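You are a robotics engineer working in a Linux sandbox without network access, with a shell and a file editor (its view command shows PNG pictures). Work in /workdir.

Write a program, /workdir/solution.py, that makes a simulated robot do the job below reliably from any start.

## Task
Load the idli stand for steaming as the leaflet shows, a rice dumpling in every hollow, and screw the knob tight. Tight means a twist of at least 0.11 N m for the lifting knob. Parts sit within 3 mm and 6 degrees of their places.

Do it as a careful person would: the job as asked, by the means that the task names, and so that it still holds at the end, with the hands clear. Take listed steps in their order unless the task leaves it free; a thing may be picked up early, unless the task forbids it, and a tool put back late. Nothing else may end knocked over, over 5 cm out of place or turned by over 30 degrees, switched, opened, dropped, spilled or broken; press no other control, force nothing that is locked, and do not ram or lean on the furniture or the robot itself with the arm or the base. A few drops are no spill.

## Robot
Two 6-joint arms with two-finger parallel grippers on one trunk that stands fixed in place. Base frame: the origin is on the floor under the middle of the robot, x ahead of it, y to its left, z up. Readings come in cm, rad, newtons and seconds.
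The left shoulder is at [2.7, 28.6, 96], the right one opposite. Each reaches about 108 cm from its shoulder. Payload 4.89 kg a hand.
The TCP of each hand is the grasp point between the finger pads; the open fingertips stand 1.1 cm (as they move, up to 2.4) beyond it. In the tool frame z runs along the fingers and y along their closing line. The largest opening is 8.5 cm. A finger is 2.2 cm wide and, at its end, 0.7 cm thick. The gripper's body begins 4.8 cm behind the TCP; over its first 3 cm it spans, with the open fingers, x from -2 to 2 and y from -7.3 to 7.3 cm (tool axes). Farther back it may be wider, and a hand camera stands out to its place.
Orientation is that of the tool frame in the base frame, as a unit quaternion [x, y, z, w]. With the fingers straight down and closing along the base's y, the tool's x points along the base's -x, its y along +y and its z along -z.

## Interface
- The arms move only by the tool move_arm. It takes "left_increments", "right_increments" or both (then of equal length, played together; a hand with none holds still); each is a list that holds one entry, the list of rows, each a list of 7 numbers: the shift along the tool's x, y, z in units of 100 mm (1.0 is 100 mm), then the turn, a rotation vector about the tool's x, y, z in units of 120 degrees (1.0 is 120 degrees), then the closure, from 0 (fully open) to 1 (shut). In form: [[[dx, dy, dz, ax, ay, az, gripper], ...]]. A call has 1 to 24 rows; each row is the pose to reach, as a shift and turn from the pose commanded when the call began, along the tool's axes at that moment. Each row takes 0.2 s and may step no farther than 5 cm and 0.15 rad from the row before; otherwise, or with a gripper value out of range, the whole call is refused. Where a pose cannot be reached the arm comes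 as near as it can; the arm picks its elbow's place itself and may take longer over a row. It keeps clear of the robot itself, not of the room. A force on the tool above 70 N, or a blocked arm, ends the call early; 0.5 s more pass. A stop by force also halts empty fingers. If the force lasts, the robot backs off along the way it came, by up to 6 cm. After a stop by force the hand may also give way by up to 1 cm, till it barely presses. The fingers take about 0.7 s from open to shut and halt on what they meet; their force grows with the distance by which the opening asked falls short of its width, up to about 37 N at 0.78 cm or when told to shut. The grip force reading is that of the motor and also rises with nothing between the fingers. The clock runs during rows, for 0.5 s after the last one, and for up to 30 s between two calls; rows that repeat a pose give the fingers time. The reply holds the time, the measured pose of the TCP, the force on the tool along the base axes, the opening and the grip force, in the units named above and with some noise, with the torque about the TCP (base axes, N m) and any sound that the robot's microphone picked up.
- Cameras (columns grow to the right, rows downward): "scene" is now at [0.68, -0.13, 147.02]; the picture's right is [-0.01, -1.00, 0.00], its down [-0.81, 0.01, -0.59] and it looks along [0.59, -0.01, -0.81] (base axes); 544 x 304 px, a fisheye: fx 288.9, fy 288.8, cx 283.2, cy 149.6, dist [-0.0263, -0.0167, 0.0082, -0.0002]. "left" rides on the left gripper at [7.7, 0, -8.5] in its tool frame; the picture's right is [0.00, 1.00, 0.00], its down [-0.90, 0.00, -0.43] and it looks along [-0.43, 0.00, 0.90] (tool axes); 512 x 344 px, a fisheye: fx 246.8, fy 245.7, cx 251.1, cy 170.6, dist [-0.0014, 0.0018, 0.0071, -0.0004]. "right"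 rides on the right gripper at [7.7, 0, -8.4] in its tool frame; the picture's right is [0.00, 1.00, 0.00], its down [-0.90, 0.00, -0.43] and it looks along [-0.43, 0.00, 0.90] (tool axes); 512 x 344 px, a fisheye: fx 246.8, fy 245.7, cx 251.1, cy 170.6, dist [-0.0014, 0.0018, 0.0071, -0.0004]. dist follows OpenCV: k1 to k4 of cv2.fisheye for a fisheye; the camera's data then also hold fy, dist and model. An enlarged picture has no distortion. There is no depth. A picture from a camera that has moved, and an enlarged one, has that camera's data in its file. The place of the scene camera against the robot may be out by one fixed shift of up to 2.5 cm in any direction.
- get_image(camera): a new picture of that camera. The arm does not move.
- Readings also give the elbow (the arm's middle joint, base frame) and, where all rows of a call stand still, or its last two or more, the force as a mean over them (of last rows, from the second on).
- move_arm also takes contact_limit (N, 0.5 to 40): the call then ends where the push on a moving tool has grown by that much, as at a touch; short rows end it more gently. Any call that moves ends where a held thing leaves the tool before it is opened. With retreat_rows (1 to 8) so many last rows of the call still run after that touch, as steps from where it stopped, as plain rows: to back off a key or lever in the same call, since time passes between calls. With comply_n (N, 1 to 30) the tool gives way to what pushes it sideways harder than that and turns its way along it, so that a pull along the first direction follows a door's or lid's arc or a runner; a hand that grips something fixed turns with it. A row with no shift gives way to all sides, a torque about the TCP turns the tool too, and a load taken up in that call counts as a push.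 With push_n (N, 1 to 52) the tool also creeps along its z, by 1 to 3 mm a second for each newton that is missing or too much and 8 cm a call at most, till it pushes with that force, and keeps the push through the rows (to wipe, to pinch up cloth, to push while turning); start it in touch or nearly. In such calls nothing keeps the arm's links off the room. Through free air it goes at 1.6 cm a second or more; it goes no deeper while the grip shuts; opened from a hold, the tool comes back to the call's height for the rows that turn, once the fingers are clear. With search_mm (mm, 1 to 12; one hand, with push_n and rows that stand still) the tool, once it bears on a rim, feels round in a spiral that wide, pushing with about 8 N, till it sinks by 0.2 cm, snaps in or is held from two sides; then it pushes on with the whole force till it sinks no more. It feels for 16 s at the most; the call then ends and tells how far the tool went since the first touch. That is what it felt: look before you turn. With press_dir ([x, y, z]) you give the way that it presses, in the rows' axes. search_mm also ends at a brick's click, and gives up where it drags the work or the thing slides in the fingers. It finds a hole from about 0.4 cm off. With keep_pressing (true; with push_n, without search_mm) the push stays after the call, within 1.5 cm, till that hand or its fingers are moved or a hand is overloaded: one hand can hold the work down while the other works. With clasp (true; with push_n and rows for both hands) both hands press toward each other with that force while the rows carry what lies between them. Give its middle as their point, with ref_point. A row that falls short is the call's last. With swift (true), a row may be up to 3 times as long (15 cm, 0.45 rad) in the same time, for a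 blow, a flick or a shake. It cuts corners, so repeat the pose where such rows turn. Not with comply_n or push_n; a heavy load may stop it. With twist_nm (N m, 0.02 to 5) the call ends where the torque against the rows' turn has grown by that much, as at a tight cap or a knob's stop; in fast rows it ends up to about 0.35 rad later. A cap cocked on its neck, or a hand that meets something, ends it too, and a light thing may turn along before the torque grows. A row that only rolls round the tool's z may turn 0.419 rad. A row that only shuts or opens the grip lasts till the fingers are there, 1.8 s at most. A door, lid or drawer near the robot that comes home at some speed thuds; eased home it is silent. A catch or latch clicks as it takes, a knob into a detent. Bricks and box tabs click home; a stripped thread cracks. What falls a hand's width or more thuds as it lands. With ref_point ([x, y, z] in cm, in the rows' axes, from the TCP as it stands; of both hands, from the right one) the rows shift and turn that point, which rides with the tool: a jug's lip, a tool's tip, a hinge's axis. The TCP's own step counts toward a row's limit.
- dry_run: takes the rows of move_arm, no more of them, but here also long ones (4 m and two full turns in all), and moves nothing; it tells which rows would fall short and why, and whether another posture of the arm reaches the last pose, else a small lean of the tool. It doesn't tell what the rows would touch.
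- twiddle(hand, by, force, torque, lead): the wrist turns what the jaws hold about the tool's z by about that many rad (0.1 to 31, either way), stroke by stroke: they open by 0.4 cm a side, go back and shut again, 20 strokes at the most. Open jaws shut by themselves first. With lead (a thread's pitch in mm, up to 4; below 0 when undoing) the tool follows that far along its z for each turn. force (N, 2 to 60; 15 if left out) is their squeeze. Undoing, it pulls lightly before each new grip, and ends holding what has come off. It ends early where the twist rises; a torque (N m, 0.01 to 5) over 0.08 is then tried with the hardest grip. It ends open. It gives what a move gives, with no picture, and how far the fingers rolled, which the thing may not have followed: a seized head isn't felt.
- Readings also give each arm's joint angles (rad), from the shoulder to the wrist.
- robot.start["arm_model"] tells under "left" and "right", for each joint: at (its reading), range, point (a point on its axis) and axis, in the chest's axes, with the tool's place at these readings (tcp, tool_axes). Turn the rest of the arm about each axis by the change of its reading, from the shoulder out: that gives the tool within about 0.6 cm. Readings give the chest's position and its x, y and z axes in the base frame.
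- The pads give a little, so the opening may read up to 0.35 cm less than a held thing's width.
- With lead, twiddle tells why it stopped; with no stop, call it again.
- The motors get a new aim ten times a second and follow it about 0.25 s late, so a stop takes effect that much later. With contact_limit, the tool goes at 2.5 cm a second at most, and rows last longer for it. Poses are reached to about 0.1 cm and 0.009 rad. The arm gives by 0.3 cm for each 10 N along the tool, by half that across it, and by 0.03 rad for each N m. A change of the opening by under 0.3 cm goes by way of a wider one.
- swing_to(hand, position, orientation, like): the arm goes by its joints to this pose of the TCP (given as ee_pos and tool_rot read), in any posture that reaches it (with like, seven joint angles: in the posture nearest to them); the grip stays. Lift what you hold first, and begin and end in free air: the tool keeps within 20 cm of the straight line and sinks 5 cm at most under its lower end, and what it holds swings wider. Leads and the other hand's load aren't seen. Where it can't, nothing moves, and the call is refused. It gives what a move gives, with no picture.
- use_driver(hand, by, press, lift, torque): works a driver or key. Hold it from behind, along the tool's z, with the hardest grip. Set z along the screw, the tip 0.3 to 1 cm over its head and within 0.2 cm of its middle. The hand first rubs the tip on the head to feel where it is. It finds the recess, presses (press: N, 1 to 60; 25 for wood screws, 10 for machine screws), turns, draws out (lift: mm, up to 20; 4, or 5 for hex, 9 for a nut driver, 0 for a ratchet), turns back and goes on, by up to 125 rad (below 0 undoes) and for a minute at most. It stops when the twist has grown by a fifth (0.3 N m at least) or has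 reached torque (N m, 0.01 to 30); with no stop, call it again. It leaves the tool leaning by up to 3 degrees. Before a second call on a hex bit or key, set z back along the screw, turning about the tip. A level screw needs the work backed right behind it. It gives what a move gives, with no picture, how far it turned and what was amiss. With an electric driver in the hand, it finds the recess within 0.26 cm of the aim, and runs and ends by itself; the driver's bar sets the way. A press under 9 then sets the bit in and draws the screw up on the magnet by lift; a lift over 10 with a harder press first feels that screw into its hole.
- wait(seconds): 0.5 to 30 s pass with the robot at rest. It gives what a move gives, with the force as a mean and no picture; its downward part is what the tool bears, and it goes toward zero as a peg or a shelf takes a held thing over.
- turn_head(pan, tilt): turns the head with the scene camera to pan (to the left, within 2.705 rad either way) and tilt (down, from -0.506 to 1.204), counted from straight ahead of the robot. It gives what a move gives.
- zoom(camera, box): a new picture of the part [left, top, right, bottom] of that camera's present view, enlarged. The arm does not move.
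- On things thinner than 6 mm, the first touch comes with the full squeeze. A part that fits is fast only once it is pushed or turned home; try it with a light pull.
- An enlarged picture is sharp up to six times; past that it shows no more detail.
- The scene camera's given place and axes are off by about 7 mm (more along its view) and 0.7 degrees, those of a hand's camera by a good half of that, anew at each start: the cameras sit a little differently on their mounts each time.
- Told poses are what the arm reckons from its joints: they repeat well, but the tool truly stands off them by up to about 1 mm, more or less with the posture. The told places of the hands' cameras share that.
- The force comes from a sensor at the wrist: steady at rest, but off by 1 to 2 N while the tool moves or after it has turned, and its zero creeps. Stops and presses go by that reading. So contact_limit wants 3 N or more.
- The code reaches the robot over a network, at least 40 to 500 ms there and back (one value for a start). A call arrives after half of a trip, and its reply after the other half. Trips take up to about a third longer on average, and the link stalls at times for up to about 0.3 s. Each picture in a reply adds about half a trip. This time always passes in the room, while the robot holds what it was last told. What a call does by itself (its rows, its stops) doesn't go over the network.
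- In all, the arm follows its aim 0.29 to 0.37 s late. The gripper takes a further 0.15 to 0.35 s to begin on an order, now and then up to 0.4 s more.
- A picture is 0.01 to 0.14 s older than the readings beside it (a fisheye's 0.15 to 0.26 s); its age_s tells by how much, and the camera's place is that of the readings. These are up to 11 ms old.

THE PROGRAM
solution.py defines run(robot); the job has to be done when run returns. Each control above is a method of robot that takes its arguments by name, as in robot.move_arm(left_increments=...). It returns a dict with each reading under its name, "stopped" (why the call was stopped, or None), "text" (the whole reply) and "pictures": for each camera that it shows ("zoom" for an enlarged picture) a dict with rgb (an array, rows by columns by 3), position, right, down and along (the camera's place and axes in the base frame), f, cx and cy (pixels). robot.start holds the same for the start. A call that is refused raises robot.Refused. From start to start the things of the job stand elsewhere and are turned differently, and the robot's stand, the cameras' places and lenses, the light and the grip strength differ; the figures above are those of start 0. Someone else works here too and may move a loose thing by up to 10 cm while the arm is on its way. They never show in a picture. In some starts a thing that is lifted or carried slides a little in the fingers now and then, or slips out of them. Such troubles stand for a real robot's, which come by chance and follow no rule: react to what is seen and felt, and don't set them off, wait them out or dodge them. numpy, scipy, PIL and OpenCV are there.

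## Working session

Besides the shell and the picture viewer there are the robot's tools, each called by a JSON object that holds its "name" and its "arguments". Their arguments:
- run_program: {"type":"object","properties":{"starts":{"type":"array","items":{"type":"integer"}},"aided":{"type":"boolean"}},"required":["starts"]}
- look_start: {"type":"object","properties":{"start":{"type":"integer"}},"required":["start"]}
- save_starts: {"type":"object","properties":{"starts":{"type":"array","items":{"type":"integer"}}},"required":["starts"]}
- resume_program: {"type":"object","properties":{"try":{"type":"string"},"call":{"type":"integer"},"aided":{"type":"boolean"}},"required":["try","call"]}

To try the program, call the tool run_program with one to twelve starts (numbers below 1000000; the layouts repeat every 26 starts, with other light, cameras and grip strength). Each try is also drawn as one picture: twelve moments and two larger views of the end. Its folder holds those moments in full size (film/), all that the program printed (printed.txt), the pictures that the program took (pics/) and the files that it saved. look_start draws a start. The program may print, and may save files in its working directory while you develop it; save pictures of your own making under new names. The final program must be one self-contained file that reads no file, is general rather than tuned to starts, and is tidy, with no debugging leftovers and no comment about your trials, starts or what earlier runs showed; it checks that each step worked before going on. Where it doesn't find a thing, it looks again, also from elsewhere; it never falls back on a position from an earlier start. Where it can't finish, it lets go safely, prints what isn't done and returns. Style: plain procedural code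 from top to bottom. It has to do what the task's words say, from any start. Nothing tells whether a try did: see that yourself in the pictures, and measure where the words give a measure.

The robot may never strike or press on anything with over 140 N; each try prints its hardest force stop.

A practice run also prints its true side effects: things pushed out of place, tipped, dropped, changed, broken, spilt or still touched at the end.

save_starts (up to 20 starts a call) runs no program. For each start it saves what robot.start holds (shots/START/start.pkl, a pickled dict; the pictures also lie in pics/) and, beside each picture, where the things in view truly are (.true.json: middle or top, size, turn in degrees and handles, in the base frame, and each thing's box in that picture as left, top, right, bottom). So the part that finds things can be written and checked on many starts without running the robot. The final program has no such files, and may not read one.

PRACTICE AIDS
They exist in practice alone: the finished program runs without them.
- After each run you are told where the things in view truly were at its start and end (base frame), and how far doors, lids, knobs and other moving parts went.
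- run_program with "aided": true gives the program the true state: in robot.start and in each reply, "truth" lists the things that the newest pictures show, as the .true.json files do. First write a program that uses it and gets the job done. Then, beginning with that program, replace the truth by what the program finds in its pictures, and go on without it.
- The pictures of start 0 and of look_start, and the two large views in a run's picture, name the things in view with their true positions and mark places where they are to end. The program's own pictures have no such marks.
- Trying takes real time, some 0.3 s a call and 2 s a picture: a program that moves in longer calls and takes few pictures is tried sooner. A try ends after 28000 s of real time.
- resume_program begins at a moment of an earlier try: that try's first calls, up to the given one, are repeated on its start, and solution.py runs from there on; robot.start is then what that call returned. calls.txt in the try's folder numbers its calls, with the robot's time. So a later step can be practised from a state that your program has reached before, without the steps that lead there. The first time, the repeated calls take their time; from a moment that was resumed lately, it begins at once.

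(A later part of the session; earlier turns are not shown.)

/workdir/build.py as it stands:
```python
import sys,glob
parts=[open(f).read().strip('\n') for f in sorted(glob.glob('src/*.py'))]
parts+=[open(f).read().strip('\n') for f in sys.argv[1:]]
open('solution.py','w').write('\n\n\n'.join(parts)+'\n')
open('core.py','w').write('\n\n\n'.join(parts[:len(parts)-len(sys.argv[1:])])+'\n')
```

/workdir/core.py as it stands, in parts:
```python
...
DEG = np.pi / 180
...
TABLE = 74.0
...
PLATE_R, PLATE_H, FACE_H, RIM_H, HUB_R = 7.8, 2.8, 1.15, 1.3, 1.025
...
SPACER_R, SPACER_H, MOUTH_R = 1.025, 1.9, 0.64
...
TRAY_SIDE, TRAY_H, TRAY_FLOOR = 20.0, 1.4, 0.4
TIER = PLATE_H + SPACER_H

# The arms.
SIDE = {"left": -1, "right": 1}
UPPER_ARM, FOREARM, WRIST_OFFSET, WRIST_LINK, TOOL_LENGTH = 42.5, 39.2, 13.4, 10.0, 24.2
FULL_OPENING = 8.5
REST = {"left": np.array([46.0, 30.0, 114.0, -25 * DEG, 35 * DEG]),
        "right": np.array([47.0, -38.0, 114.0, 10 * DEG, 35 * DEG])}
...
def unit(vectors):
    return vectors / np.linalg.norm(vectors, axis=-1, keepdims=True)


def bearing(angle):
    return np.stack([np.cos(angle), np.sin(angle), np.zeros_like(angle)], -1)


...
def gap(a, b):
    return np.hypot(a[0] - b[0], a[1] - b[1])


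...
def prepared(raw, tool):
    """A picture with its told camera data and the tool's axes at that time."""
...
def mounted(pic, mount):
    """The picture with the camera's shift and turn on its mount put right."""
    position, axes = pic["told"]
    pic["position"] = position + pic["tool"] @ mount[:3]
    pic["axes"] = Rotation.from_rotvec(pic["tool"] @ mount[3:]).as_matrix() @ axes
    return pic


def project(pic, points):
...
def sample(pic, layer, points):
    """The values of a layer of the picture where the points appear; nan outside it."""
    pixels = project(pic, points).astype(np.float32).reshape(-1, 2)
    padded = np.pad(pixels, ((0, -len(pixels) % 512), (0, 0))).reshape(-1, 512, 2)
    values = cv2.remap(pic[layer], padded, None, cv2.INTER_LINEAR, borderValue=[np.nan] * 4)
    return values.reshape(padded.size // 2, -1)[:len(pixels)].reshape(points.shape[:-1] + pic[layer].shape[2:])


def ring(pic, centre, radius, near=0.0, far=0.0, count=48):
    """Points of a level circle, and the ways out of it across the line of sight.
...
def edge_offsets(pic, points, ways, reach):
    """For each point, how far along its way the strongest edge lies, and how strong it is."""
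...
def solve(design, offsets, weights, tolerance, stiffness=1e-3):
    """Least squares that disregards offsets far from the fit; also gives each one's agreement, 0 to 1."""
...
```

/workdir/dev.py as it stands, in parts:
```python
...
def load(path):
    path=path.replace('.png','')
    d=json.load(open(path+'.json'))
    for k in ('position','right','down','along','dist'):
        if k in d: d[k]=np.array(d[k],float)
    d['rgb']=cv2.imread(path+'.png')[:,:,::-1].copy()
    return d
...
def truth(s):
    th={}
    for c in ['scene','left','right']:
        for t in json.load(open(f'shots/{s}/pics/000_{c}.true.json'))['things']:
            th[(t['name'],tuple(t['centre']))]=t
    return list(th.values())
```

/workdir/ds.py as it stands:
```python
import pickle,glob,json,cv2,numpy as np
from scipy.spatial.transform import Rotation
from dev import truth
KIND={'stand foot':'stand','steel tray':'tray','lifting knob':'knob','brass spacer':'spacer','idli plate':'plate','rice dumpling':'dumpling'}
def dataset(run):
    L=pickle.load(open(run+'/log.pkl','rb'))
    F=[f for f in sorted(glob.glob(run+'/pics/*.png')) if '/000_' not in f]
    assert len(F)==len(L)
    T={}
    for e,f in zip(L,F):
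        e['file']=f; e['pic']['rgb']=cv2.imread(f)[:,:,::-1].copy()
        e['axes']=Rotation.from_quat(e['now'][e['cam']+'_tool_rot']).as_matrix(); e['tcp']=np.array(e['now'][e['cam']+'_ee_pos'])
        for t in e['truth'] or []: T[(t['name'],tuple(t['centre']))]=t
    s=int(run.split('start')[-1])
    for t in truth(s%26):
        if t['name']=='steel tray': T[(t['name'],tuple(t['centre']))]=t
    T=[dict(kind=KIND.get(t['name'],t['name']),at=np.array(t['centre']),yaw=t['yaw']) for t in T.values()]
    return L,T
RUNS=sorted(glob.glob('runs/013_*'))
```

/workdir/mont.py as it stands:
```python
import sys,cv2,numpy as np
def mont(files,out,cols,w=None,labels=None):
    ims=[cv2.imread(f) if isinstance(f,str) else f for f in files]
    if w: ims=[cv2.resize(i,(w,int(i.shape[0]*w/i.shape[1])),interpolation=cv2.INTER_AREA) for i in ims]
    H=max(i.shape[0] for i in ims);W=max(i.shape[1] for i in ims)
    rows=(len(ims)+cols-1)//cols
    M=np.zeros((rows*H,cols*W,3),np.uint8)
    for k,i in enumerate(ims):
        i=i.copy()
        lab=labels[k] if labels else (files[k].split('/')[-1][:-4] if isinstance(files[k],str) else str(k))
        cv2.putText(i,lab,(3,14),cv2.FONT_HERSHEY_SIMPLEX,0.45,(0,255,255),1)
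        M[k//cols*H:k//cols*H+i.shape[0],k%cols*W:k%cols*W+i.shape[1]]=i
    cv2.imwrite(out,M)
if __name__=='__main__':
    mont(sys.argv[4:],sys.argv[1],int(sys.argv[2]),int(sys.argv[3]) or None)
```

View /tmp/m.png

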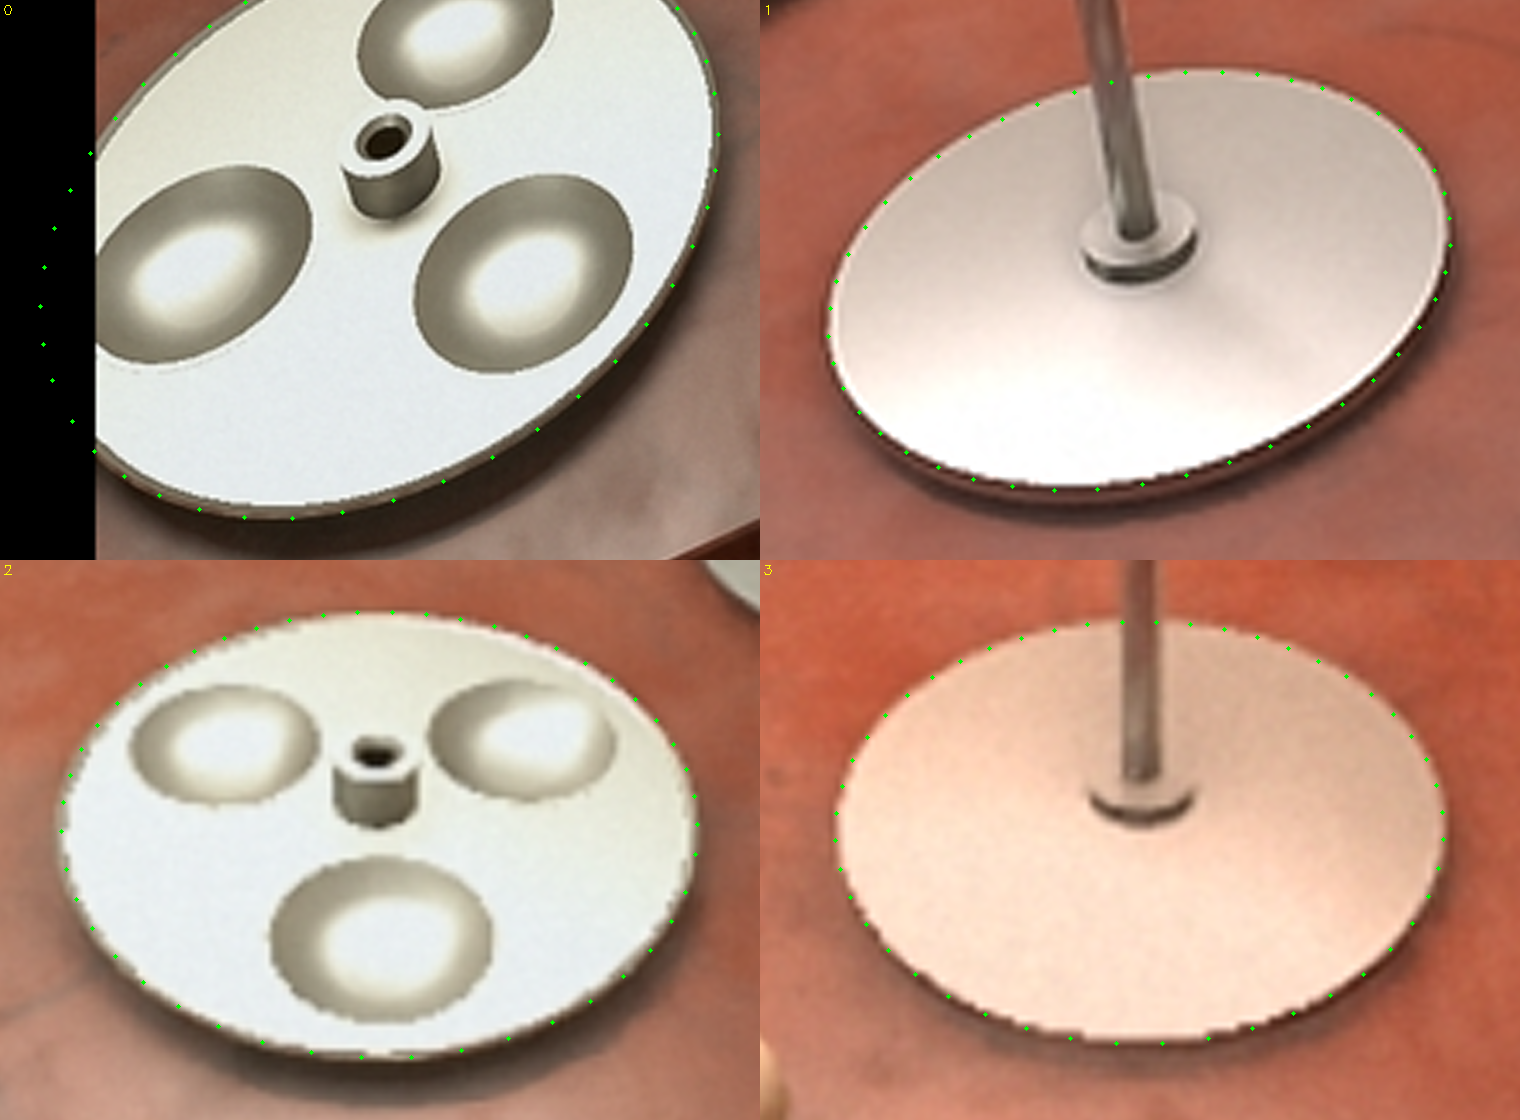

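```bash
cd /workdir && cat > t_col.py <<'E'
from core import *
from ds import *
M=pickle.load(open('mounts.pkl','rb'))
S={}
for r in RUNS:
    L,T=dataset(r)
    for h in ('left','right'):
      refs=[];wh=[]
      for e in L:
        if e['cam']!=h: continue
        p=mounted(prepared(e['pic'],e['axes']),M[r,h][:6])
        g=np.stack(np.meshgrid(np.arange(61,112,1.),np.arange(-64,40,1.),[74.]),-1).reshape(-1,3)
        c=sample(p,'colour',g);c=c[np.isfinite(c[:,0])]
        ref=np.median(c[c[:,0]>np.percentile(c[:,0],50)],0);refs.append(ref)
        for t in T:
            at=t['at']+[*M[r,h][7:9],0]
            uv=project(p,at)
            if p['dist'] is not None and (uv[1]>200 or np.linalg.norm(at-p['position'])>45): continue
            k=t['kind']
            if k=='dumpling': X=at+0.9*bearing(np.arange(6.)); k+=' on tray' if at[2]>75.9 else ''
            elif k=='spacer': X=at*[1,1,0]+[0,0,75.9]+0.83*bearing(np.arange(6.))
            elif k=='knob': X=at*[1,1,0]+[0,0,77]+0.9*bearing(np.arange(6.))
            elif k=='plate': X=at*[1,1,0]+[0,0,75.3]+7.3*bearing(np.arange(6.))
            elif k=='stand': X=at*[1,1,0]+[0,0,74.9]+4*bearing(np.arange(6.))
            elif k=='tray': X=at+7*bearing(np.arange(6.))
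            else: continue
            c=np.median(sample(p,'colour',X),0)
            if np.isfinite(c[0]):
                S.setdefault(k,[]).append(c-ref)
                if k in('plate','stand') and c[2]<5.4: wh.append(c-ref)
            if k in('spacer','knob'):
                c=sample(p,'colour',at*[1,1,0]+[0,0,74]+5*bearing(np.arange(6.)))
                S.setdefault('table',[]).append(np.median(c,0)-ref)
      refs=np.array(refs);print(r[-2:],h.ljust(5),'table',np.round(refs.mean(0),2),np.round(refs.std(0),2),'steel-table',np.round(np.median(wh,0),2),'steel abs',np.round(np.median(wh,0)+refs.mean(0),2)[:2])
for k,v in S.items():
    v=np.array(v);print(k.ljust(17),len(v),*[np.round(np.nanpercentile(v[:,i],[1,10,50,90,99]),2) for i in range(3)])
E
python3 t_col.py
```

```text
26 left  table [0.51 0.23 4.59] [0.02 0.01 0.13] steel-table [-0.5  -0.17  0.73] steel abs [0.02 0.06]
26 right table [0.7  0.34 4.42] [0.02 0.01 0.15] steel-table [-0.5  -0.18  0.82] steel abs [0.19 0.16]
29 left  table [0.54 0.23 4.61] [0.01 0.01 0.1 ] steel-table [-0.49 -0.16  0.68] steel abs [0.05 0.07]
29 right table [0.57 0.24 4.52] [0.02 0.01 0.17] steel-table [-0.49 -0.16  0.77] steel abs [0.07 0.08]
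32 left  table [0.5  0.27 4.43] [0.02 0.01 0.16] steel-table [-0.49 -0.17  0.78] steel abs [0.01 0.09]
32 right table [0.41 0.21 4.63] [0.02 0.01 0.16] steel-table [-0.45 -0.12  0.61] steel abs [-0.03  0.1 ]
33 left  table [0.52 0.26 4.42] [0.02 0.01 0.15] steel-table [-0.51 -0.18  0.81] steel abs [0.01 0.08]
33 right table [0.51 0.24 4.38] [0.01 0.01 0.18] steel-table [-0.49 -0.14  0.72] steel abs [0.02 0.1 ]
39 left  table [0.49 0.26 4.76] [0.03 0.01 0.13] steel-table [-0.49 -0.15  0.67] steel abs [0.  0.1]
39 right table [0.5  0.24 4.43] [0.02 0.01 0.2 ] steel-table [-0.48 -0.14  0.73] steel abs [0.02 0.09]
40 left  table [0.48 0.27 4.65] [0.02 0.01 0.15] steel-table [-0.5  -0.17  0.75] steel abs [-0.02  0.1 ]
40 right table [0.53 0.26 4.37] [0.02 0.01 0.18] steel-table [-0.5  -0.19  0.82] steel abs [0.03 0.07]
43 left  table [0.47 0.22 4.95] [0.05 0.01 0.13] steel-table [-0.45 -0.14  0.54] steel abs [0.02 0.08]
43 right table [0.5  0.2  4.44] [0.02 0.02 0.19] steel-table [-0.46 -0.15  0.8 ] steel abs [0.04 0.05]
47 left  table [0.54 0.28 4.58] [0.01 0.01 0.14] steel-table [-0.49 -0.16  0.7 ] steel abs [0.04 0.12]
47 right table [0.53 0.26 4.51] [0.02 0.01 0.18] steel-table [-0.48 -0.16  0.69] steel abs [0.05 0.1 ]
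48 left  table [0.58 0.29 4.63] [0.03 0.01 0.16] steel-table [-0.52 -0.18  0.79] steel abs [0.05 0.11]
48 right table [0.53 0.28 4.56] [0.02 0.01 0.23] steel-table [-0.49 -0.18  0.63] steel abs [0.04 0.11]
51 left  table [0.52 0.26 4.46] [0.02 0.01 0.12] steel-table [-0.48 -0.16  0.86] steel abs [0.04 0.1 ]
51 right table [0.54 0.28 4.29] [0.02 0.01 0.16] steel-table [-0.49 -0.17  0.77] steel abs [0.05 0.11]
plate             198 [-0.57 -0.54 -0.5  -0.46 -0.41] [-0.27 -0.25 -0.18 -0.14 -0.12] [0.52 0.62 0.81 1.   1.18]
spacer            170 [-0.54 -0.46 -0.22 -0.19 -0.16] [-0.2   0.19  0.5   0.62  0.74] [-0.1   0.1   0.37  0.88  1.1 ]
table             372 [-0.37 -0.19 -0.03  0.04  0.08] [-0.15 -0.1  -0.02  0.02  0.05] [-0.4  -0.16  0.03  0.31  0.53]
dumpling          533 [-0.55 -0.51 -0.45 -0.39 -0.33] [-0.22 -0.13 -0.07 -0.02  0.  ] [0.37 0.61 0.87 1.05 1.16]
knob              62 [-0.47 -0.45 -0.42 -0.38 -0.36] [-0.17 -0.15 -0.13 -0.1  -0.08] [-0.56 -0.45 -0.28 -0.08  0.09]
stand             105 [-0.57 -0.53 -0.5  -0.47 -0.4 ] [-0.26 -0.23 -0.19 -0.16 -0.14] [0.45 0.6  0.77 0.99 1.08]
dumpling on tray  87 [-0.52 -0.48 -0.45 -0.41 -0.38] [-0.12 -0.1  -0.07 -0.03 -0.  ] [0.56 0.64 0.87 0.99 1.07]
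tray              15 [-0.56 -0.52 -0.5  -0.46 -0.44] [-0.28 -0.24 -0.19 -0.14 -0.13] [0.39 0.44 0.67 1.17 1.27]
```

```bash
cd /workdir && python3 - <<'E'
from core import *
from ds import *
from mont import mont
M=pickle.load(open('mounts.pkl','rb'))
seen=set()
for r in RUNS:
    for e in pickle.load(open(r+'/log.pkl','rb')):
        for t in e['truth']:
            if t['name'] in('leaflet','steel tray','burner thimble') and str(t) not in seen: seen.add(str(t));print(r[-2:],t)
print(sorted({(t['yaw'],*t['centre'][:2]) for s in range(26) for t in truth(s) if t['name']=='steel tray'}))
ims=[]
for r in RUNS[3:9]:
    L,T=dataset(r)
    for h in('left','right'):
        g=np.stack(np.meshgrid(np.arange(132,55,-.25),np.arange(50,-85,-.25),[74.],indexing='ij'),-1)[:,:,0]
        im=np.full(g.shape,np.nan)
        for e in L:
            if e['cam']==h and e['tag']=='survey':
                v=sample(mounted(prepared(e['pic'],e['axes']),M[r,h][:6]),'rgb',g);im=np.where(np.isnan(im),v,im)
        ims.append(np.nan_to_num(im)[:,:,::-1].astype(np.uint8))
mont(ims,'/tmp/m.png',3)
E
```

```text
29 {'name': 'steel tray', 'centre': [74.5, -47.0, 74.7], 'size': [20.0, 20.0, 1.4], 'yaw': -90.0, 'tilt': 0, 'foot_top_z': [74.0, 75.4]}
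40 {'name': 'steel tray', 'centre': [73.9, -46.7, 74.7], 'size': [20.0, 20.0, 1.4], 'yaw': -90.0, 'tilt': 0, 'foot_top_z': [74.0, 75.4]}
40 {'name': 'burner thimble', 'centre': [78.5, 44.0, 74.8], 'size': [2.4, 2.4, 1.6], 'yaw': -90.0, 'tilt': 0, 'foot_top_z': [74.0, 75.6]}
40 {'name': 'leaflet', 'centre': [112.6, -11.4, 87.3], 'size': [42.0, 19.3, 26.5], 'yaw': -95.0, 'tilt': 0, 'foot_top_z': [74.0, 100.5]}
48 {'name': 'leaflet', 'centre': [112.7, -6.6, 87.3], 'size': [42.0, 19.3, 26.5], 'yaw': -96.0, 'tilt': 0, 'foot_top_z': [74.0, 100.5]}
48 {'name': 'steel tray', 'centre': [74.5, -37.0, 74.7], 'size': [20.0, 20.0, 1.4], 'yaw': -90.0, 'tilt': 0, 'foot_top_z': [74.0, 75.4]}
51 {'name': 'burner thimble', 'centre': [78.5, 54.0, 74.8], 'size': [2.4, 2.4, 1.6], 'yaw': -90.0, 'tilt': 0, 'foot_top_z': [74.0, 75.6]}
[(-90.0, 79.5, -47.0)]
```

View /tmp/m.png

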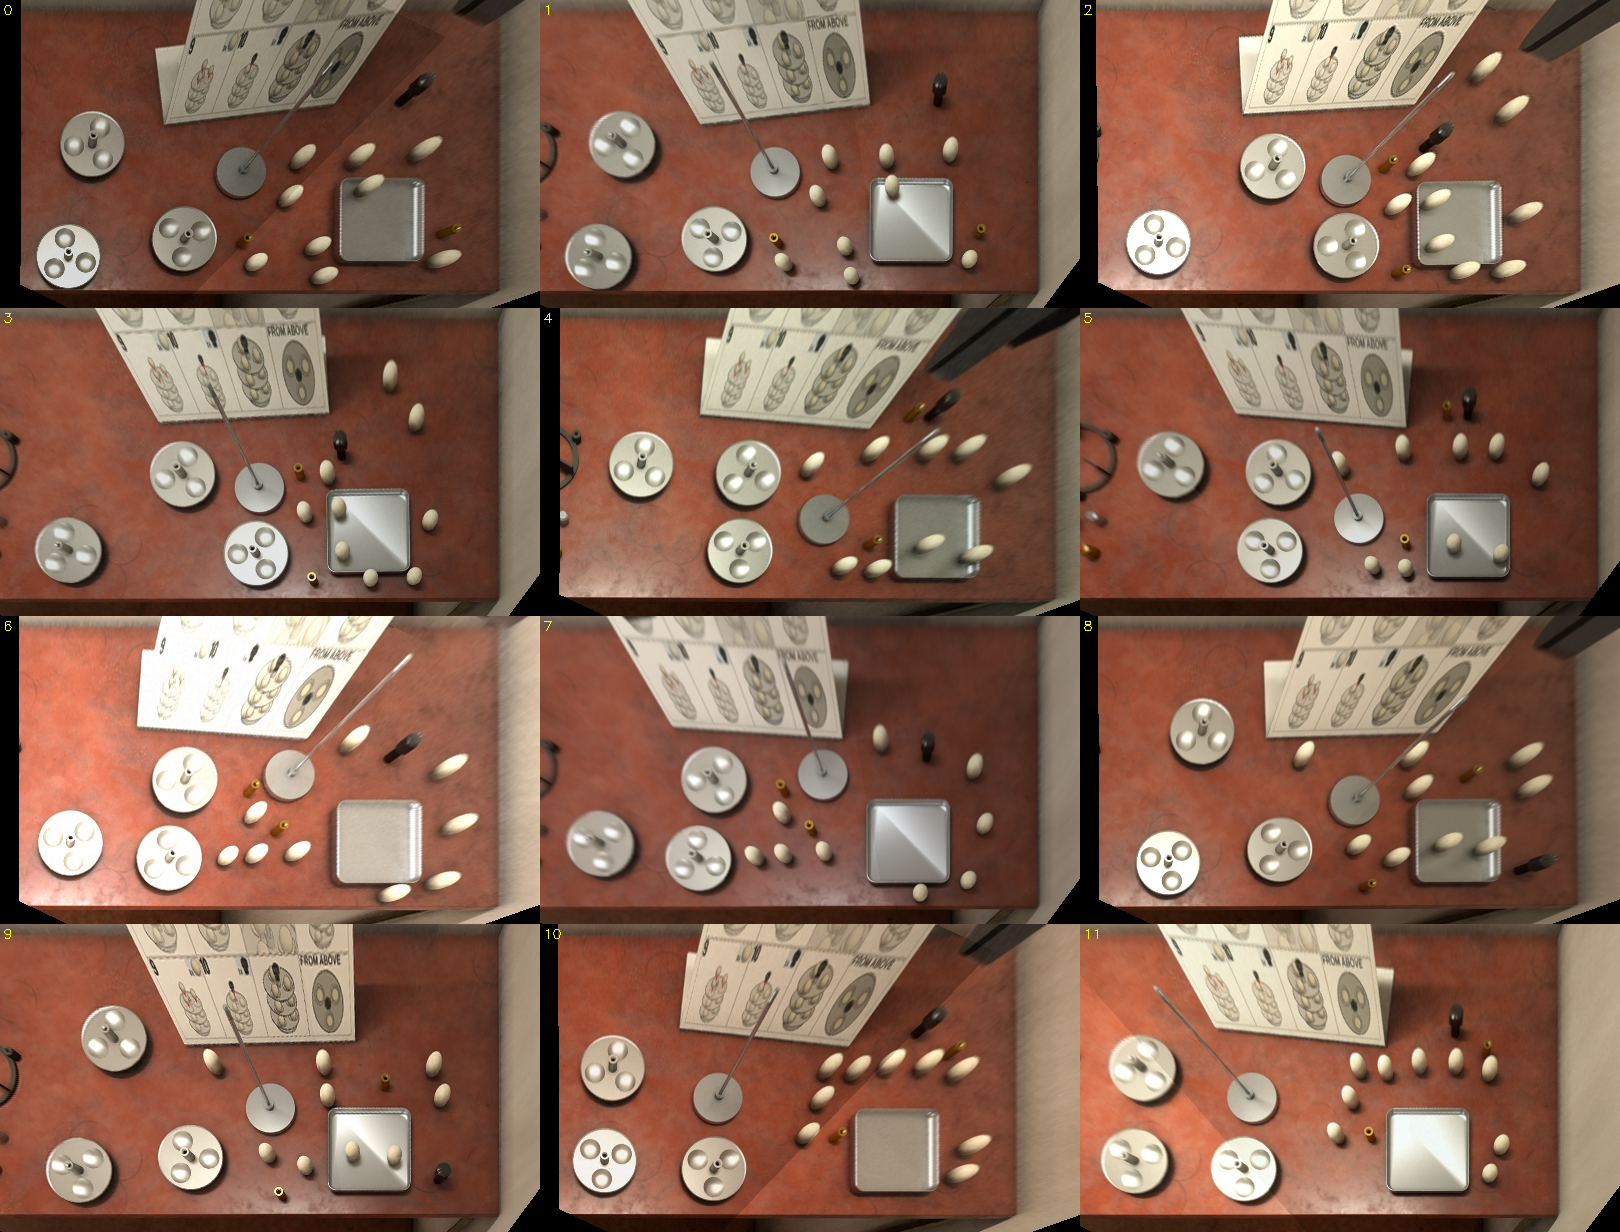

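```bash
cd /workdir && cat > src/d_find.py <<'E'
# ---------------------------------------------------------------- finding things on the table

def ramp(values, low, high):
    return np.clip((values - low) / (high - low), 0, 1)


def table_grid(height, step=CELL):
    xs, ys = np.arange(*AREA_X, step), np.arange(*AREA_Y, step)
    return np.stack(np.meshgrid(xs, ys, [TABLE + height], indexing="ij"), -1)[:, :, 0]


def table_colour(pics):
    """The colour of the red table top in this camera's pictures."""
    colours = np.concatenate([sample(pic, "colour", table_grid(0, 1.0)).reshape(-1, 3) for pic in pics])
    return np.median(colours[colours[:, 0] > np.nanmedian(colours[:, 0])], 0)


def toned(pic, table):
    """Add layers that tell from 0 to 1 how much each pixel looks like steel or like one of the small parts."""
    red, green, light = np.moveaxis(pic["colour"] - table, -1, 0)
    pale = -red / 0.49
    yellow = green + 0.17 * pale
    pic["steel"] = ramp(pale, 0.45, 0.85) * ramp(light, -0.3, 0.1)
    pic["dumpling"] = ramp(pale, 0.45, 0.75) * ramp(light, 0.0, 0.4) * (0.4 + 0.6 * ramp(yellow, 0.01, 0.06))
    pic["spacer"] = ramp(yellow, 0.12, 0.35)
    pic["knob"] = ramp(pale, 0.4, 0.7) * (1 - ramp(light, 0.1, 0.4))
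    pic["thing"] = np.maximum(ramp(pale, 0.35, 0.7), pic["spacer"])
    return pic


def covered(pics, layer, points):
    """The least value that the pictures show for the points: bare table in any one view clears a point."""
    return np.nan_to_num(np.fmin.reduce([sample(pic, layer, points) for pic in pics]))


def peaks(scores, points, apart, least, count):
    """The best points, at least so far apart, each with its score."""
    found, scores = [], scores.copy()
    while len(found) < count and scores.size and scores.max() > least:
        best = np.unravel_index(np.argmax(scores), scores.shape)
        found.append((points[best].copy(), scores[best]))
        scores[np.linalg.norm(points[..., :2] - points[best][:2], axis=-1) < apart] = -1
    return found


def shape_scores(steel, outside):
    """How well steel fills a shape and ends at its border; outside gives the distance out of the shape."""
    distance = outside(*np.meshgrid(*[np.arange(-24, 24.01, CELL)] * 2, indexing="ij"))
    inner, outer = (distance < -0.2) & (distance > -2.5), (distance > 0.2) & (distance < 1.6)
    return cv2.filter2D(steel, -1, inner / inner.sum() - outer / outer.sum(), borderType=cv2.BORDER_CONSTANT)


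def find_discs(pics, radius, height, count, free=None):
    grid = table_grid(height)
    scores = shape_scores(covered(pics, "steel", grid), lambda x, y: np.hypot(x, y) - radius)
    return peaks(scores if free is None else scores * free(grid), grid, 1.7 * radius, 0.55, count)


def outside_box(x, y, box):
    """The distance out of a rectangle [x, y, turn, half depth, half width]."""
    x, y, c, s = x - box[0], y - box[1], np.cos(box[2]), np.sin(box[2])
    return np.maximum(np.abs(c * x + s * y) - box[3], np.abs(c * y - s * x) - box[4])


def find_box(pics, half_depth, half_width, height):
    grid = table_grid(height)
    steel, found = covered(pics, "steel", grid), []
    for turn in np.arange(-18, 19, 3) * DEG:
        scores = shape_scores(steel, lambda x, y: outside_box(x, y, [0, 0, turn, half_depth, half_width]))
        found += [(score, [*at[:2], turn, half_depth, half_width]) for at, score in peaks(scores, grid, 1, 0.45, 1)]
    return max(found)[1] if found else None


def find_wall(pics):
    """The y of the table's right edge, which the wall stands close behind."""
    grid = table_grid(0)
    bare = np.mean(1 - covered(pics, "thing", grid)[grid[:, 0, 0] < 105], 0) > 0.5
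    runs = np.convolve(bare, np.ones(8), "valid") == 8
    return grid[0, np.argmax(runs), 1]


def round_ways(pic, centres, count):
    """Directions all round the line of sight to each centre."""
    sight = unit(centres - pic["position"])[..., None, :]
    across = unit(np.cross(sight, [0, 0, 1]))
    angles = np.linspace(0, 2 * np.pi, count, endpoint=False)[:, None]
    return np.cos(angles) * across + np.sin(angles) * np.cross(across, sight)


def blob_scores(pic, kind, centres):
    """How much more a round patch of the part's size looks like the part than its surroundings do."""
    ways, radius = round_ways(pic, centres, 14), BLOB[kind][0]
    core, inner, outer = [sample(pic, kind, centres[:, None] + share * radius * ways).mean(1)
                          for share in (0.4, 0.8, 1.3)]
    return np.nan_to_num((core + 2 * inner) / 3 - outer)


def find_small(pics, kind, count, free):
    grid = table_grid(BLOB[kind][1], 0.3)
    centres = grid[free(grid)]
    centres = centres[covered(pics, "thing", centres) > 0.4]
    scores = np.max([blob_scores(pic, kind, centres) for pic in pics], 0)
    return peaks(scores, centres, 1.9 * BLOB[kind][0] + 0.4, 0.1, count)
E
cat >> src/a_head.py <<'E'
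E
python3 - <<'E'
s=open('/workdir/src/a_head.py').read()
s=s.replace('''TIER = PLATE_H + SPACER_H
''','''TIER = PLATE_H + SPACER_H
LEAFLET_DEPTH, LEAFLET_WIDTH, LEAFLET_H = 19.3, 42.0, 26.5

# The search: its area and grid, and the radius and height of the round patch that each small part makes.
AREA_X, AREA_Y, CELL = (57.0, 130.0), (-90.0, 56.0), 0.4
BLOB = {"dumpling": (1.75, 1.7), "spacer": (1.15, 1.1), "knob": (1.65, 2.3)}
''')
open('/workdir/src/a_head.py','w').write(s)
E
python3 build.py; cat > t_find.py <<'E'
from core import *
from ds import *
import time
M=pickle.load(open('mounts.pkl','rb'))
for r in RUNS:
    L,T=dataset(r);P=[];t0=time.time()
    for h in('left','right'):
        Q=[mounted(prepared(e['pic'],e['axes']),M[r,h][:6]) for e in L if e['cam']==h and e['tag']=='survey']
        c=table_colour(Q);P+=[toned(p,c) for p in Q]
    wall=find_wall(P);leaf=find_box(P,9.65,21,0);tray=find_box(P,10,10,1.0)
    out=f'{r[-2:]} wall {wall:.1f} leaf {np.round(leaf[:3],1)} tray {np.round(tray[:3],1)}'
    big=[]
    for k,R,H,n in(('plate',7.75,1.4,3),('stand',6,.85,1)):
        F=find_discs(P,R,H,n+1);big+=[(at,R) for at,s in F[:n]]
        out+=f'\n   {k} '+' '.join('%.2f(%.1f)'%(s,min(gap(at,t['at']) for t in T if t['kind']==k)) for at,s in F)
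    def free(g):
        ok=(g[...,1]>wall+1)&(g[...,1]<30)&(outside_box(g[...,0],g[...,1],[leaf[0]+10,leaf[1],leaf[2],19.6,21])>0.5)
        for at,R in big: ok&=np.hypot(g[...,0]-at[0],g[...,1]-at[1])>R+0.5
        return ok
    for k,n in(('dumpling',9),('spacer',2),('knob',1)):
        F=find_small(P,k,n+2,free)
        out+=f'\n   {k} '+' '.join('%.2f(%.1f)'%(s,min(gap(at,t['at']) for t in T if t['kind']==k)) for at,s in F)+' '+str([np.round(at[:2]).tolist() for at,s in F[n:]])
    print(out.replace('\n   stand',' stand').replace('\n   knob',' knob').replace('\n   plate',' plate'),'%.1fs'%(time.time()-t0))
E
python3 t_find.py
```

```text
26 wall -74.4 leaf [ 1.202e+02 -7.200e+00 -1.000e-01] tray [ 80.2 -42.4   0. ] plate 0.98(0.3) 0.98(0.3) 0.96(0.2) stand 0.99(0.0)
   dumpling 0.98(0.2) 0.95(0.6) 0.93(0.7) 0.91(0.2) 0.91(0.6) 0.81(0.9) 0.71(0.8) 0.65(0.8) 0.60(1.3) 0.39(30.9) 0.38(23.9) [[122.0, -73.0], [120.0, -28.0]]
   spacer 0.88(0.1) 0.86(0.2) 0.48(43.4) 0.46(44.3) [[58.0, -62.0], [61.0, -65.0]] knob 0.54(55.0) 0.52(45.9) 0.51(48.7) [[61.0, -53.0], [60.0, -59.0]] 1.6s
29 wall -79.2 leaf [113.4 -26.4   0.2] tray [ 75.  -47.2   0. ] plate 0.99(0.3) 0.99(0.2) 0.98(0.4) stand 0.98(0.1) 0.55(78.6)
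   dumpling 0.99(0.3) 0.96(0.3) 0.96(0.4) 0.92(0.4) 0.91(0.7) 0.91(0.3) 0.89(0.9) 0.84(1.1) 0.74(1.0) 0.42(9.7) 0.34(3.7) [[106.0, -47.0], [82.0, -47.0]]
   spacer 0.93(0.5) 0.86(0.3) 0.45(22.9) 0.45(88.7) [[57.0, -69.0], [57.0, 26.0]] knob 0.59(0.7) 0.49(17.1) 0.45(44.7) [[80.0, -44.0], [128.0, -51.0]] 1.6s
32 wall -69.2 leaf [ 1.094e+02 -4.800e+00  1.000e-01] tray [ 75.  -37.2   0. ] plate 0.98(0.2) 0.98(0.2) 0.95(0.2) stand 0.99(0.1)
   dumpling 0.97(0.4) 0.93(0.2) 0.88(0.0) 0.87(0.2) 0.84(0.7) 0.84(0.3) 0.79(0.8) 0.73(0.9) 0.72(1.5) 0.33(5.6) 0.30(41.5) [[66.0, -34.0], [130.0, -62.0]]
   spacer 0.88(0.4) 0.85(0.3) 0.35(17.8) 0.34(48.4) [[57.0, -18.0], [57.0, -61.0]] knob 0.71(0.5) 0.59(17.4) 0.55(12.7) [[69.0, -45.0], [75.0, -45.0]] 1.3s
33 wall -74.4 leaf [ 1.13e+02 -1.04e+01  1.00e-01] tray [ 76.2 -42.8   0. ] plate 0.99(0.1) 0.98(0.2) 0.97(0.2) stand 0.99(0.1)
   dumpling 1.00(0.2) 0.97(0.0) 0.95(0.5) 0.93(0.7) 0.92(0.2) 0.92(0.6) 0.90(0.4) 0.86(0.3) 0.79(0.8) 0.39(38.3) 0.32(4.0) [[130.0, -60.0], [85.0, -42.0]]
   spacer 0.91(0.2) 0.80(0.2) 0.36(17.3) 0.32(14.2) [[57.0, -65.0], [57.0, -11.0]] knob 0.53(28.0) 0.49(0.5) 0.48(25.3) [[107.0, -50.0], [128.0, -62.0]] 1.4s
39 wall -74.8 leaf [ 1.142e+02 -1.080e+01  1.000e-01] tray [ 75.4 -42.4   0. ] plate 0.98(0.3) 0.97(0.3) 0.96(0.1) stand 0.99(0.0)
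   dumpling 0.98(0.3) 0.92(0.4) 0.85(0.1) 0.84(0.3) 0.84(1.2) 0.83(0.7) 0.79(0.7) 0.61(0.6) 0.58(0.9) 0.36(71.2) 0.32(24.7) [[130.0, 26.0], [130.0, -64.0]]
   spacer 0.86(0.1) 0.77(0.2) 0.40(37.6) 0.39(20.1) [[57.0, -65.0], [57.0, -47.0]] knob 0.55(27.1) 0.54(0.5) 0.49(50.3) [[95.0, -35.0], [128.0, -73.0]] 1.7s
40 wall -79.2 leaf [ 1.134e+02 -1.120e+01 -1.000e-01] tray [ 74.2 -46.8   0. ] plate 1.00(0.1) 0.98(0.1) 0.98(0.2) stand 0.97(0.1)
   dumpling 0.85(0.7) 0.85(0.7) 0.84(0.5) 0.83(0.9) 0.81(1.7) 0.80(0.7) 0.78(0.6) 0.74(0.9) 0.61(1.0) 0.44(6.1) 0.27(19.0) [[66.0, -46.0], [113.0, -33.0]]
   spacer 0.83(0.4) 0.82(0.3) 0.30(40.3) 0.27(24.7) [[57.0, -69.0], [57.0, -12.0]] knob 0.65(35.3) 0.59(38.2) 0.52(36.5) [[67.0, -54.0], [69.0, -39.0]] 1.3s
43 wall -74.4 leaf [ 1.122e+02 -5.600e+00 -1.000e-01] tray [ 75.  -42.4   0. ] plate 0.99(0.1) 0.98(0.2) 0.97(0.2) stand 0.97(0.0)
   dumpling 1.00(0.3) 1.00(0.6) 0.99(0.4) 0.97(0.5) 0.97(0.7) 0.92(0.7) 0.91(0.6) 0.91(0.7) 0.87(0.7) 0.34(16.6) 0.33(38.2) [[113.0, -27.0], [130.0, -63.0]]
   spacer 0.88(0.3) 0.86(0.1) 0.34(22.4) 0.33(22.4) [[57.0, -26.0], [57.0, -10.0]] knob 0.53(0.4) 0.48(41.5) 0.47(23.4) [[128.0, -73.0], [108.0, -26.0]] 1.1s
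47 wall -74.4 leaf [ 1.118e+02 -1.720e+01  1.000e-01] tray [ 75.  -42.4   0. ] plate 1.00(0.0) 0.99(0.2) 0.97(0.2) stand 0.96(0.2)
   dumpling 0.91(0.7) 0.89(0.5) 0.88(0.6) 0.87(0.6) 0.86(1.0) 0.82(0.3) 0.80(0.4) 0.74(1.7) 0.63(0.8) 0.32(7.2) 0.31(9.2) [[67.0, -35.0], [102.0, -37.0]]
   spacer 0.85(0.5) 0.84(0.0) 0.36(12.1) 0.31(39.0) [[57.0, -11.0], [57.0, -65.0]] knob 0.77(1.1) 0.57(21.1) 0.54(25.2) [[72.0, -38.0], [71.0, -34.0]] 1.0s
48 wall -69.2 leaf [ 1.134e+02 -6.400e+00 -1.000e-01] tray [ 74.6 -37.2   0. ] plate 1.00(0.2) 0.99(0.1) 0.99(0.1) stand 0.98(0.0)
   dumpling 0.91(0.6) 0.91(0.5) 0.87(0.6) 0.86(0.7) 0.85(0.4) 0.83(0.6) 0.80(0.8) 0.77(0.2) 0.76(0.6) 0.31(18.8) 0.31(33.6) [[113.0, -28.0], [123.0, -68.0]]
   spacer 0.86(0.6) 0.85(0.2) 0.36(43.3) 0.35(21.8) [[57.0, -61.0], [57.0, -18.0]] knob 0.76(17.4) 0.54(23.2) 0.50(0.2) [[127.0, -47.0], [105.0, -44.0]] 1.0s
51 wall -69.2 leaf [113.4  -0.8   0. ] tray [ 74.6 -36.8   0. ] plate 0.99(0.2) 0.98(0.3) 0.98(0.3) stand 0.97(0.5)
   dumpling 0.98(0.3) 0.97(0.3) 0.96(0.2) 0.96(0.5) 0.95(0.4) 0.94(0.6) 0.92(0.8) 0.91(0.4) 0.80(0.7) 0.34(43.0) 0.30(53.8) [[130.0, -55.0], [130.0, 28.0]]
   spacer 0.85(0.5) 0.81(0.3) 0.44(13.6) 0.44(67.4) [[57.0, -61.0], [57.0, 18.0]] knob 0.51(0.6) 0.51(46.7) 0.44(28.1) [[128.0, -68.0], [128.0, -38.0]] 1.0s
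```

```bash
cd /workdir && python3 - <<'E'
s=open('src/d_find.py').read()
s=s.replace('''    core, inner, outer = [sample(pic, kind, centres[:, None] + share * radius * ways).mean(1)
                          for share in (0.4, 0.8, 1.3)]
    return np.nan_to_num((core + 2 * inner) / 3 - outer)
''','''    core, inner, outer = [sample(pic, kind, centres[:, None] + share * radius * ways).mean(1)
                          for share in (0.4, 0.85, 1.25)]
    if kind == "knob":
        outer = sample(pic, "thing", centres[:, None] + 1.45 * radius * ways).mean(1)
    return (core + 2 * inner) / 3 - outer
''')
s=s.replace('''    scores = np.max([blob_scores(pic, kind, centres) for pic in pics], 0)
    return peaks(scores, centres,''','''    by_place = {}
    for pic in pics:
        by_place.setdefault(tuple(pic["position"].round()), []).append(blob_scores(pic, kind, centres))
    scores = np.array([np.fmax.reduce(part) for part in by_place.values()])
    scores = (np.fmax.reduce(scores) + np.nansum(scores, 0) / np.maximum(np.isfinite(scores).sum(0), 1) * 2) / 3
    return peaks(np.nan_to_num(scores), centres,''')
s=s.replace('(1 - ramp(light, 0.1, 0.4))','(1 - ramp(light, 0.0, 0.3))')
open('src/d_find.py','w').write(s)
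E
python3 build.py; python3 t_find.py | grep -v wall
```

```text
   dumpling 0.96(0.4) 0.88(0.2) 0.84(0.6) 0.82(0.3) 0.82(0.3) 0.73(0.2) 0.70(0.3) 0.49(0.7) 0.44(1.0) 0.29(23.6) 0.27(10.2) [[119.0, -28.0], [87.0, -35.0]]
   spacer 0.70(0.2) 0.68(0.1) 0.29(20.5) 0.26(44.3) [[62.0, -24.0], [61.0, -65.0]] knob 0.41(0.5) 0.30(46.3) 0.12(14.7) [[60.0, -54.0], [104.0, -47.0]] 1.6s
   dumpling 0.86(0.1) 0.83(0.1) 0.81(0.1) 0.76(0.1) 0.76(0.3) 0.73(0.3) 0.72(0.2) 0.72(0.1) 0.51(0.8) 0.36(9.7) 0.28(12.9) [[106.0, -47.0], [101.0, -8.0]]
   spacer 0.73(0.4) 0.66(0.5) 0.40(22.9) 0.32(73.4) [[57.0, -69.0], [57.0, 10.0]] knob 0.38(0.3) 0.20(29.3) 0.18(19.0) [[99.0, -57.0], [96.0, -47.0]] 1.8s
   dumpling 0.84(0.4) 0.80(0.1) 0.77(0.2) 0.75(0.1) 0.71(0.0) 0.70(0.2) 0.68(0.3) 0.55(0.9) 0.52(1.5) 0.23(5.5) 0.22(10.9) [[67.0, -35.0], [82.0, -28.0]]
   spacer 0.68(0.0) 0.64(0.0) 0.22(18.7) 0.20(48.5) [[57.0, -10.0], [57.0, -61.0]] knob 0.55(0.5) 0.19(26.4) 0.12(21.8) [[57.0, -52.0], [91.0, -35.0]] 1.3s
   dumpling 0.93(0.2) 0.87(0.0) 0.82(0.0) 0.82(0.1) 0.81(0.1) 0.81(0.1) 0.79(0.1) 0.75(0.1) 0.55(0.8) 0.26(38.3) 0.23(15.1) [[130.0, -60.0], [105.0, -31.0]]
   spacer 0.71(0.2) 0.64(0.4) 0.21(17.1) 0.19(17.0) [[57.0, -65.0], [57.0, -19.0]] knob 0.39(0.1) 0.15(20.8) 0.12(27.9) [[90.0, -36.0], [126.0, -69.0]] 1.5s
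   dumpling 0.90(0.3) 0.77(0.3) 0.75(0.1) 0.72(0.1) 0.72(0.1) 0.71(0.2) 0.68(0.1) 0.44(0.6) 0.43(0.9) 0.26(71.2) 0.25(16.3) [[130.0, 26.0], [105.0, -31.0]]
   spacer 0.68(0.1) 0.63(0.3) 0.24(37.4) 0.24(20.1) [[57.0, -65.0], [57.0, -47.0]] knob 0.42(0.3) 0.18(28.1) 0.18(19.2) [[76.0, -56.0], [101.0, -53.0]] 1.3s
   dumpling 0.75(0.1) 0.73(0.2) 0.72(0.4) 0.70(0.3) 0.69(0.3) 0.69(0.2) 0.59(0.1) 0.57(0.7) 0.48(0.7) 0.29(6.1) 0.20(19.3) [[66.0, -46.0], [114.0, -33.0]]
   spacer 0.71(0.4) 0.64(0.0) 0.23(60.5) 0.19(40.1) [[57.0, 27.0], [57.0, -68.0]] knob 0.45(0.6) 0.20(48.6) 0.20(50.3) [[57.0, -56.0], [57.0, -63.0]] 1.2s
   dumpling 0.87(0.0) 0.85(0.2) 0.79(0.3) 0.75(0.2) 0.75(0.1) 0.73(0.3) 0.72(0.4) 0.70(0.3) 0.65(0.3) 0.25(16.6) 0.22(15.8) [[113.0, -27.0], [82.0, -34.0]]
   spacer 0.72(0.1) 0.69(0.3) 0.20(22.4) 0.20(22.4) [[57.0, -26.0], [57.0, -10.0]] knob 0.41(0.4) 0.15(11.9) 0.13(39.9) [[91.0, -57.0], [57.0, -54.0]] 1.2s
   dumpling 0.80(0.2) 0.80(0.4) 0.79(0.2) 0.78(0.6) 0.76(0.6) 0.73(0.3) 0.71(0.4) 0.55(0.9) 0.43(0.8) 0.22(7.4) 0.20(8.7) [[67.0, -35.0], [64.0, -20.0]]
   spacer 0.65(0.3) 0.64(0.4) 0.22(12.1) 0.21(25.3) [[57.0, -11.0], [57.0, -45.0]] knob 0.67(0.6) 0.22(56.6) 0.17(11.9) [[124.0, -63.0], [57.0, -55.0]] 1.5s
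   dumpling 0.81(0.1) 0.77(0.1) 0.74(0.0) 0.71(0.4) 0.69(0.3) 0.67(0.2) 0.65(0.2) 0.65(0.1) 0.62(0.2) 0.23(20.4) 0.20(11.6) [[114.0, -28.0], [82.0, -29.0]]
   spacer 0.73(0.2) 0.62(0.2) 0.27(51.4) 0.23(25.7) [[57.0, 24.0], [57.0, -9.0]] knob 0.41(1.1) 0.24(23.5) 0.19(31.5) [[125.0, -55.0], [75.0, -54.0]] 1.6s
   dumpling 0.89(0.2) 0.87(0.3) 0.87(0.3) 0.86(0.1) 0.85(0.1) 0.81(0.2) 0.81(0.2) 0.78(0.1) 0.62(0.7) 0.24(53.8) 0.22(43.0) [[130.0, 28.0], [130.0, -55.0]]
   spacer 0.67(0.2) 0.67(0.3) 0.26(67.4) 0.24(13.7) [[57.0, 18.0], [57.0, -61.0]] knob 0.34(1.2) 0.16(49.7) 0.13(29.2) [[57.0, -52.0], [82.0, -51.0]] 1.5s
```

```bash
cd /workdir && cat > t_geo.py <<'E'
from core import *
from ds import *
M=pickle.load(open('mounts.pkl','rb'))
D=[]
for r in RUNS:
    L,T=dataset(r)
    for e in L:
        if e['tag']=='rest': continue
        p=mounted(prepared(e['pic'],e['axes']),M[r,e['cam']][:6]);del p['colour'];p['rgb']=p['rgb'].astype(np.uint8)
        D.append((p,[dict(t,at=np.array([*(t['at'][:2]+M[r,e['cam']][7:9]),74.])) for t in T]))
def geo(kind,q,out=0,maxd=35,reaches=(0.4,0.3,0.25,0.25),tie=False):
    q=np.array([*q,out,0.])
    for reach in reaches:
        A=[];b=[];w=[]
        for p,T in D:
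            pp=None
            for t in T:
                if t['kind']!=kind: continue
                d=np.linalg.norm(t['at']-p['position'])
                if d>maxd*(2 if p['dist'] is None else 1) or p['dist'] is not None and project(p,t['at'])[1]>190: continue
                pp=pp or dict(p,rgb=p['rgb'].astype(np.float32))
                for k in range(3 if out else 1):
                    a=bearing(np.array((t['yaw']-90+120*k)*DEG+q[4]));c=t['at']+q[3]*a
                    X,N=ring(p,c,*q[:3],count=24);o=unit((X-c)*[1,1,0]);isn=np.sum(o*(p['position']-X),1)>0
                    f,s=edge_offsets(pp,X,N,reach)
                    A.append(np.stack([np.sum(N*o,1),N[:,2]*isn,N[:,2]*~isn,N@a*(out>0),N@np.cross([0,0,1],a)*q[3]],1));b.append(f);w.append(np.minimum(s/1.5,1))
        A=np.vstack(A);b=np.concatenate(b);w=np.concatenate(w)
        x,ag=solve(A,b,w,reach/4);q+=x
    print(kind,np.round(q,3),'n',len(b),'agree %.2f'%np.average(ag,weights=w),'strength %.2f'%w.mean())
geo('plate',(2.5,1.3,1.3),4.6)
geo('plate',(1.025,2.8,2.8),reaches=(.25,.2,.2))
geo('plate',(.62,2.8,2.8),reaches=(.2,.15,.15))
geo('plate',(.44,2.8,2.6),reaches=(.2,.15,.15))
geo('plate',(1.025,1.3,2.8),reaches=(.25,.2,.2))
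geo('plate',(7.6,1.35,1.35),reaches=(.25,.2,.2))
geo('spacer',(1.025,1.9,1.9),maxd=25,reaches=(.25,.2,.2))
geo('spacer',(1.025,0,1.9),maxd=25,reaches=(.25,.2,.2))
geo('spacer',(.55,1.9,1.8),maxd=25,reaches=(.25,.2,.2))
geo('knob',(1.65,2.2,3),maxd=25)
geo('knob',(1.65,1.6,3),maxd=25)
geo('knob',(1.05,0,3),maxd=25)
E
python3 t_geo.py
```

```text
plate [2.446 1.312 1.326 4.445 0.   ] n 10800 agree 0.47 strength 0.50
plate [1.046 2.803 2.255 0.    0.   ] n 3600 agree 0.37 strength 0.42
plate [0.435 2.806 2.532 0.    0.   ] n 3600 agree 0.29 strength 0.72
plate [0.442 2.809 2.522 0.    0.   ] n 3600 agree 0.29 strength 0.71
plate [0.97  1.249 2.953 0.    0.   ] n 3600 agree 0.35 strength 0.46
plate [7.731 1.177 1.538 0.    0.   ] n 3600 agree 0.34 strength 0.63
spacer [1.069 1.951 1.99  0.    0.   ] n 936 agree 0.60 strength 0.66
spacer [1.044 0.148 2.031 0.    0.   ] n 936 agree 0.56 strength 0.61
spacer [0.444 1.805 1.697 0.    0.   ] n 936 agree 0.46 strength 0.70
knob [1.639 1.934 3.235 0.    0.   ] n 336 agree 0.45 strength 0.80
knob [1.557 1.116 3.334 0.    0.   ] n 336 agree 0.36 strength 0.80
knob [1.056 0.082 1.771 0.    0.   ] n 336 agree 0.47 strength 0.65
```

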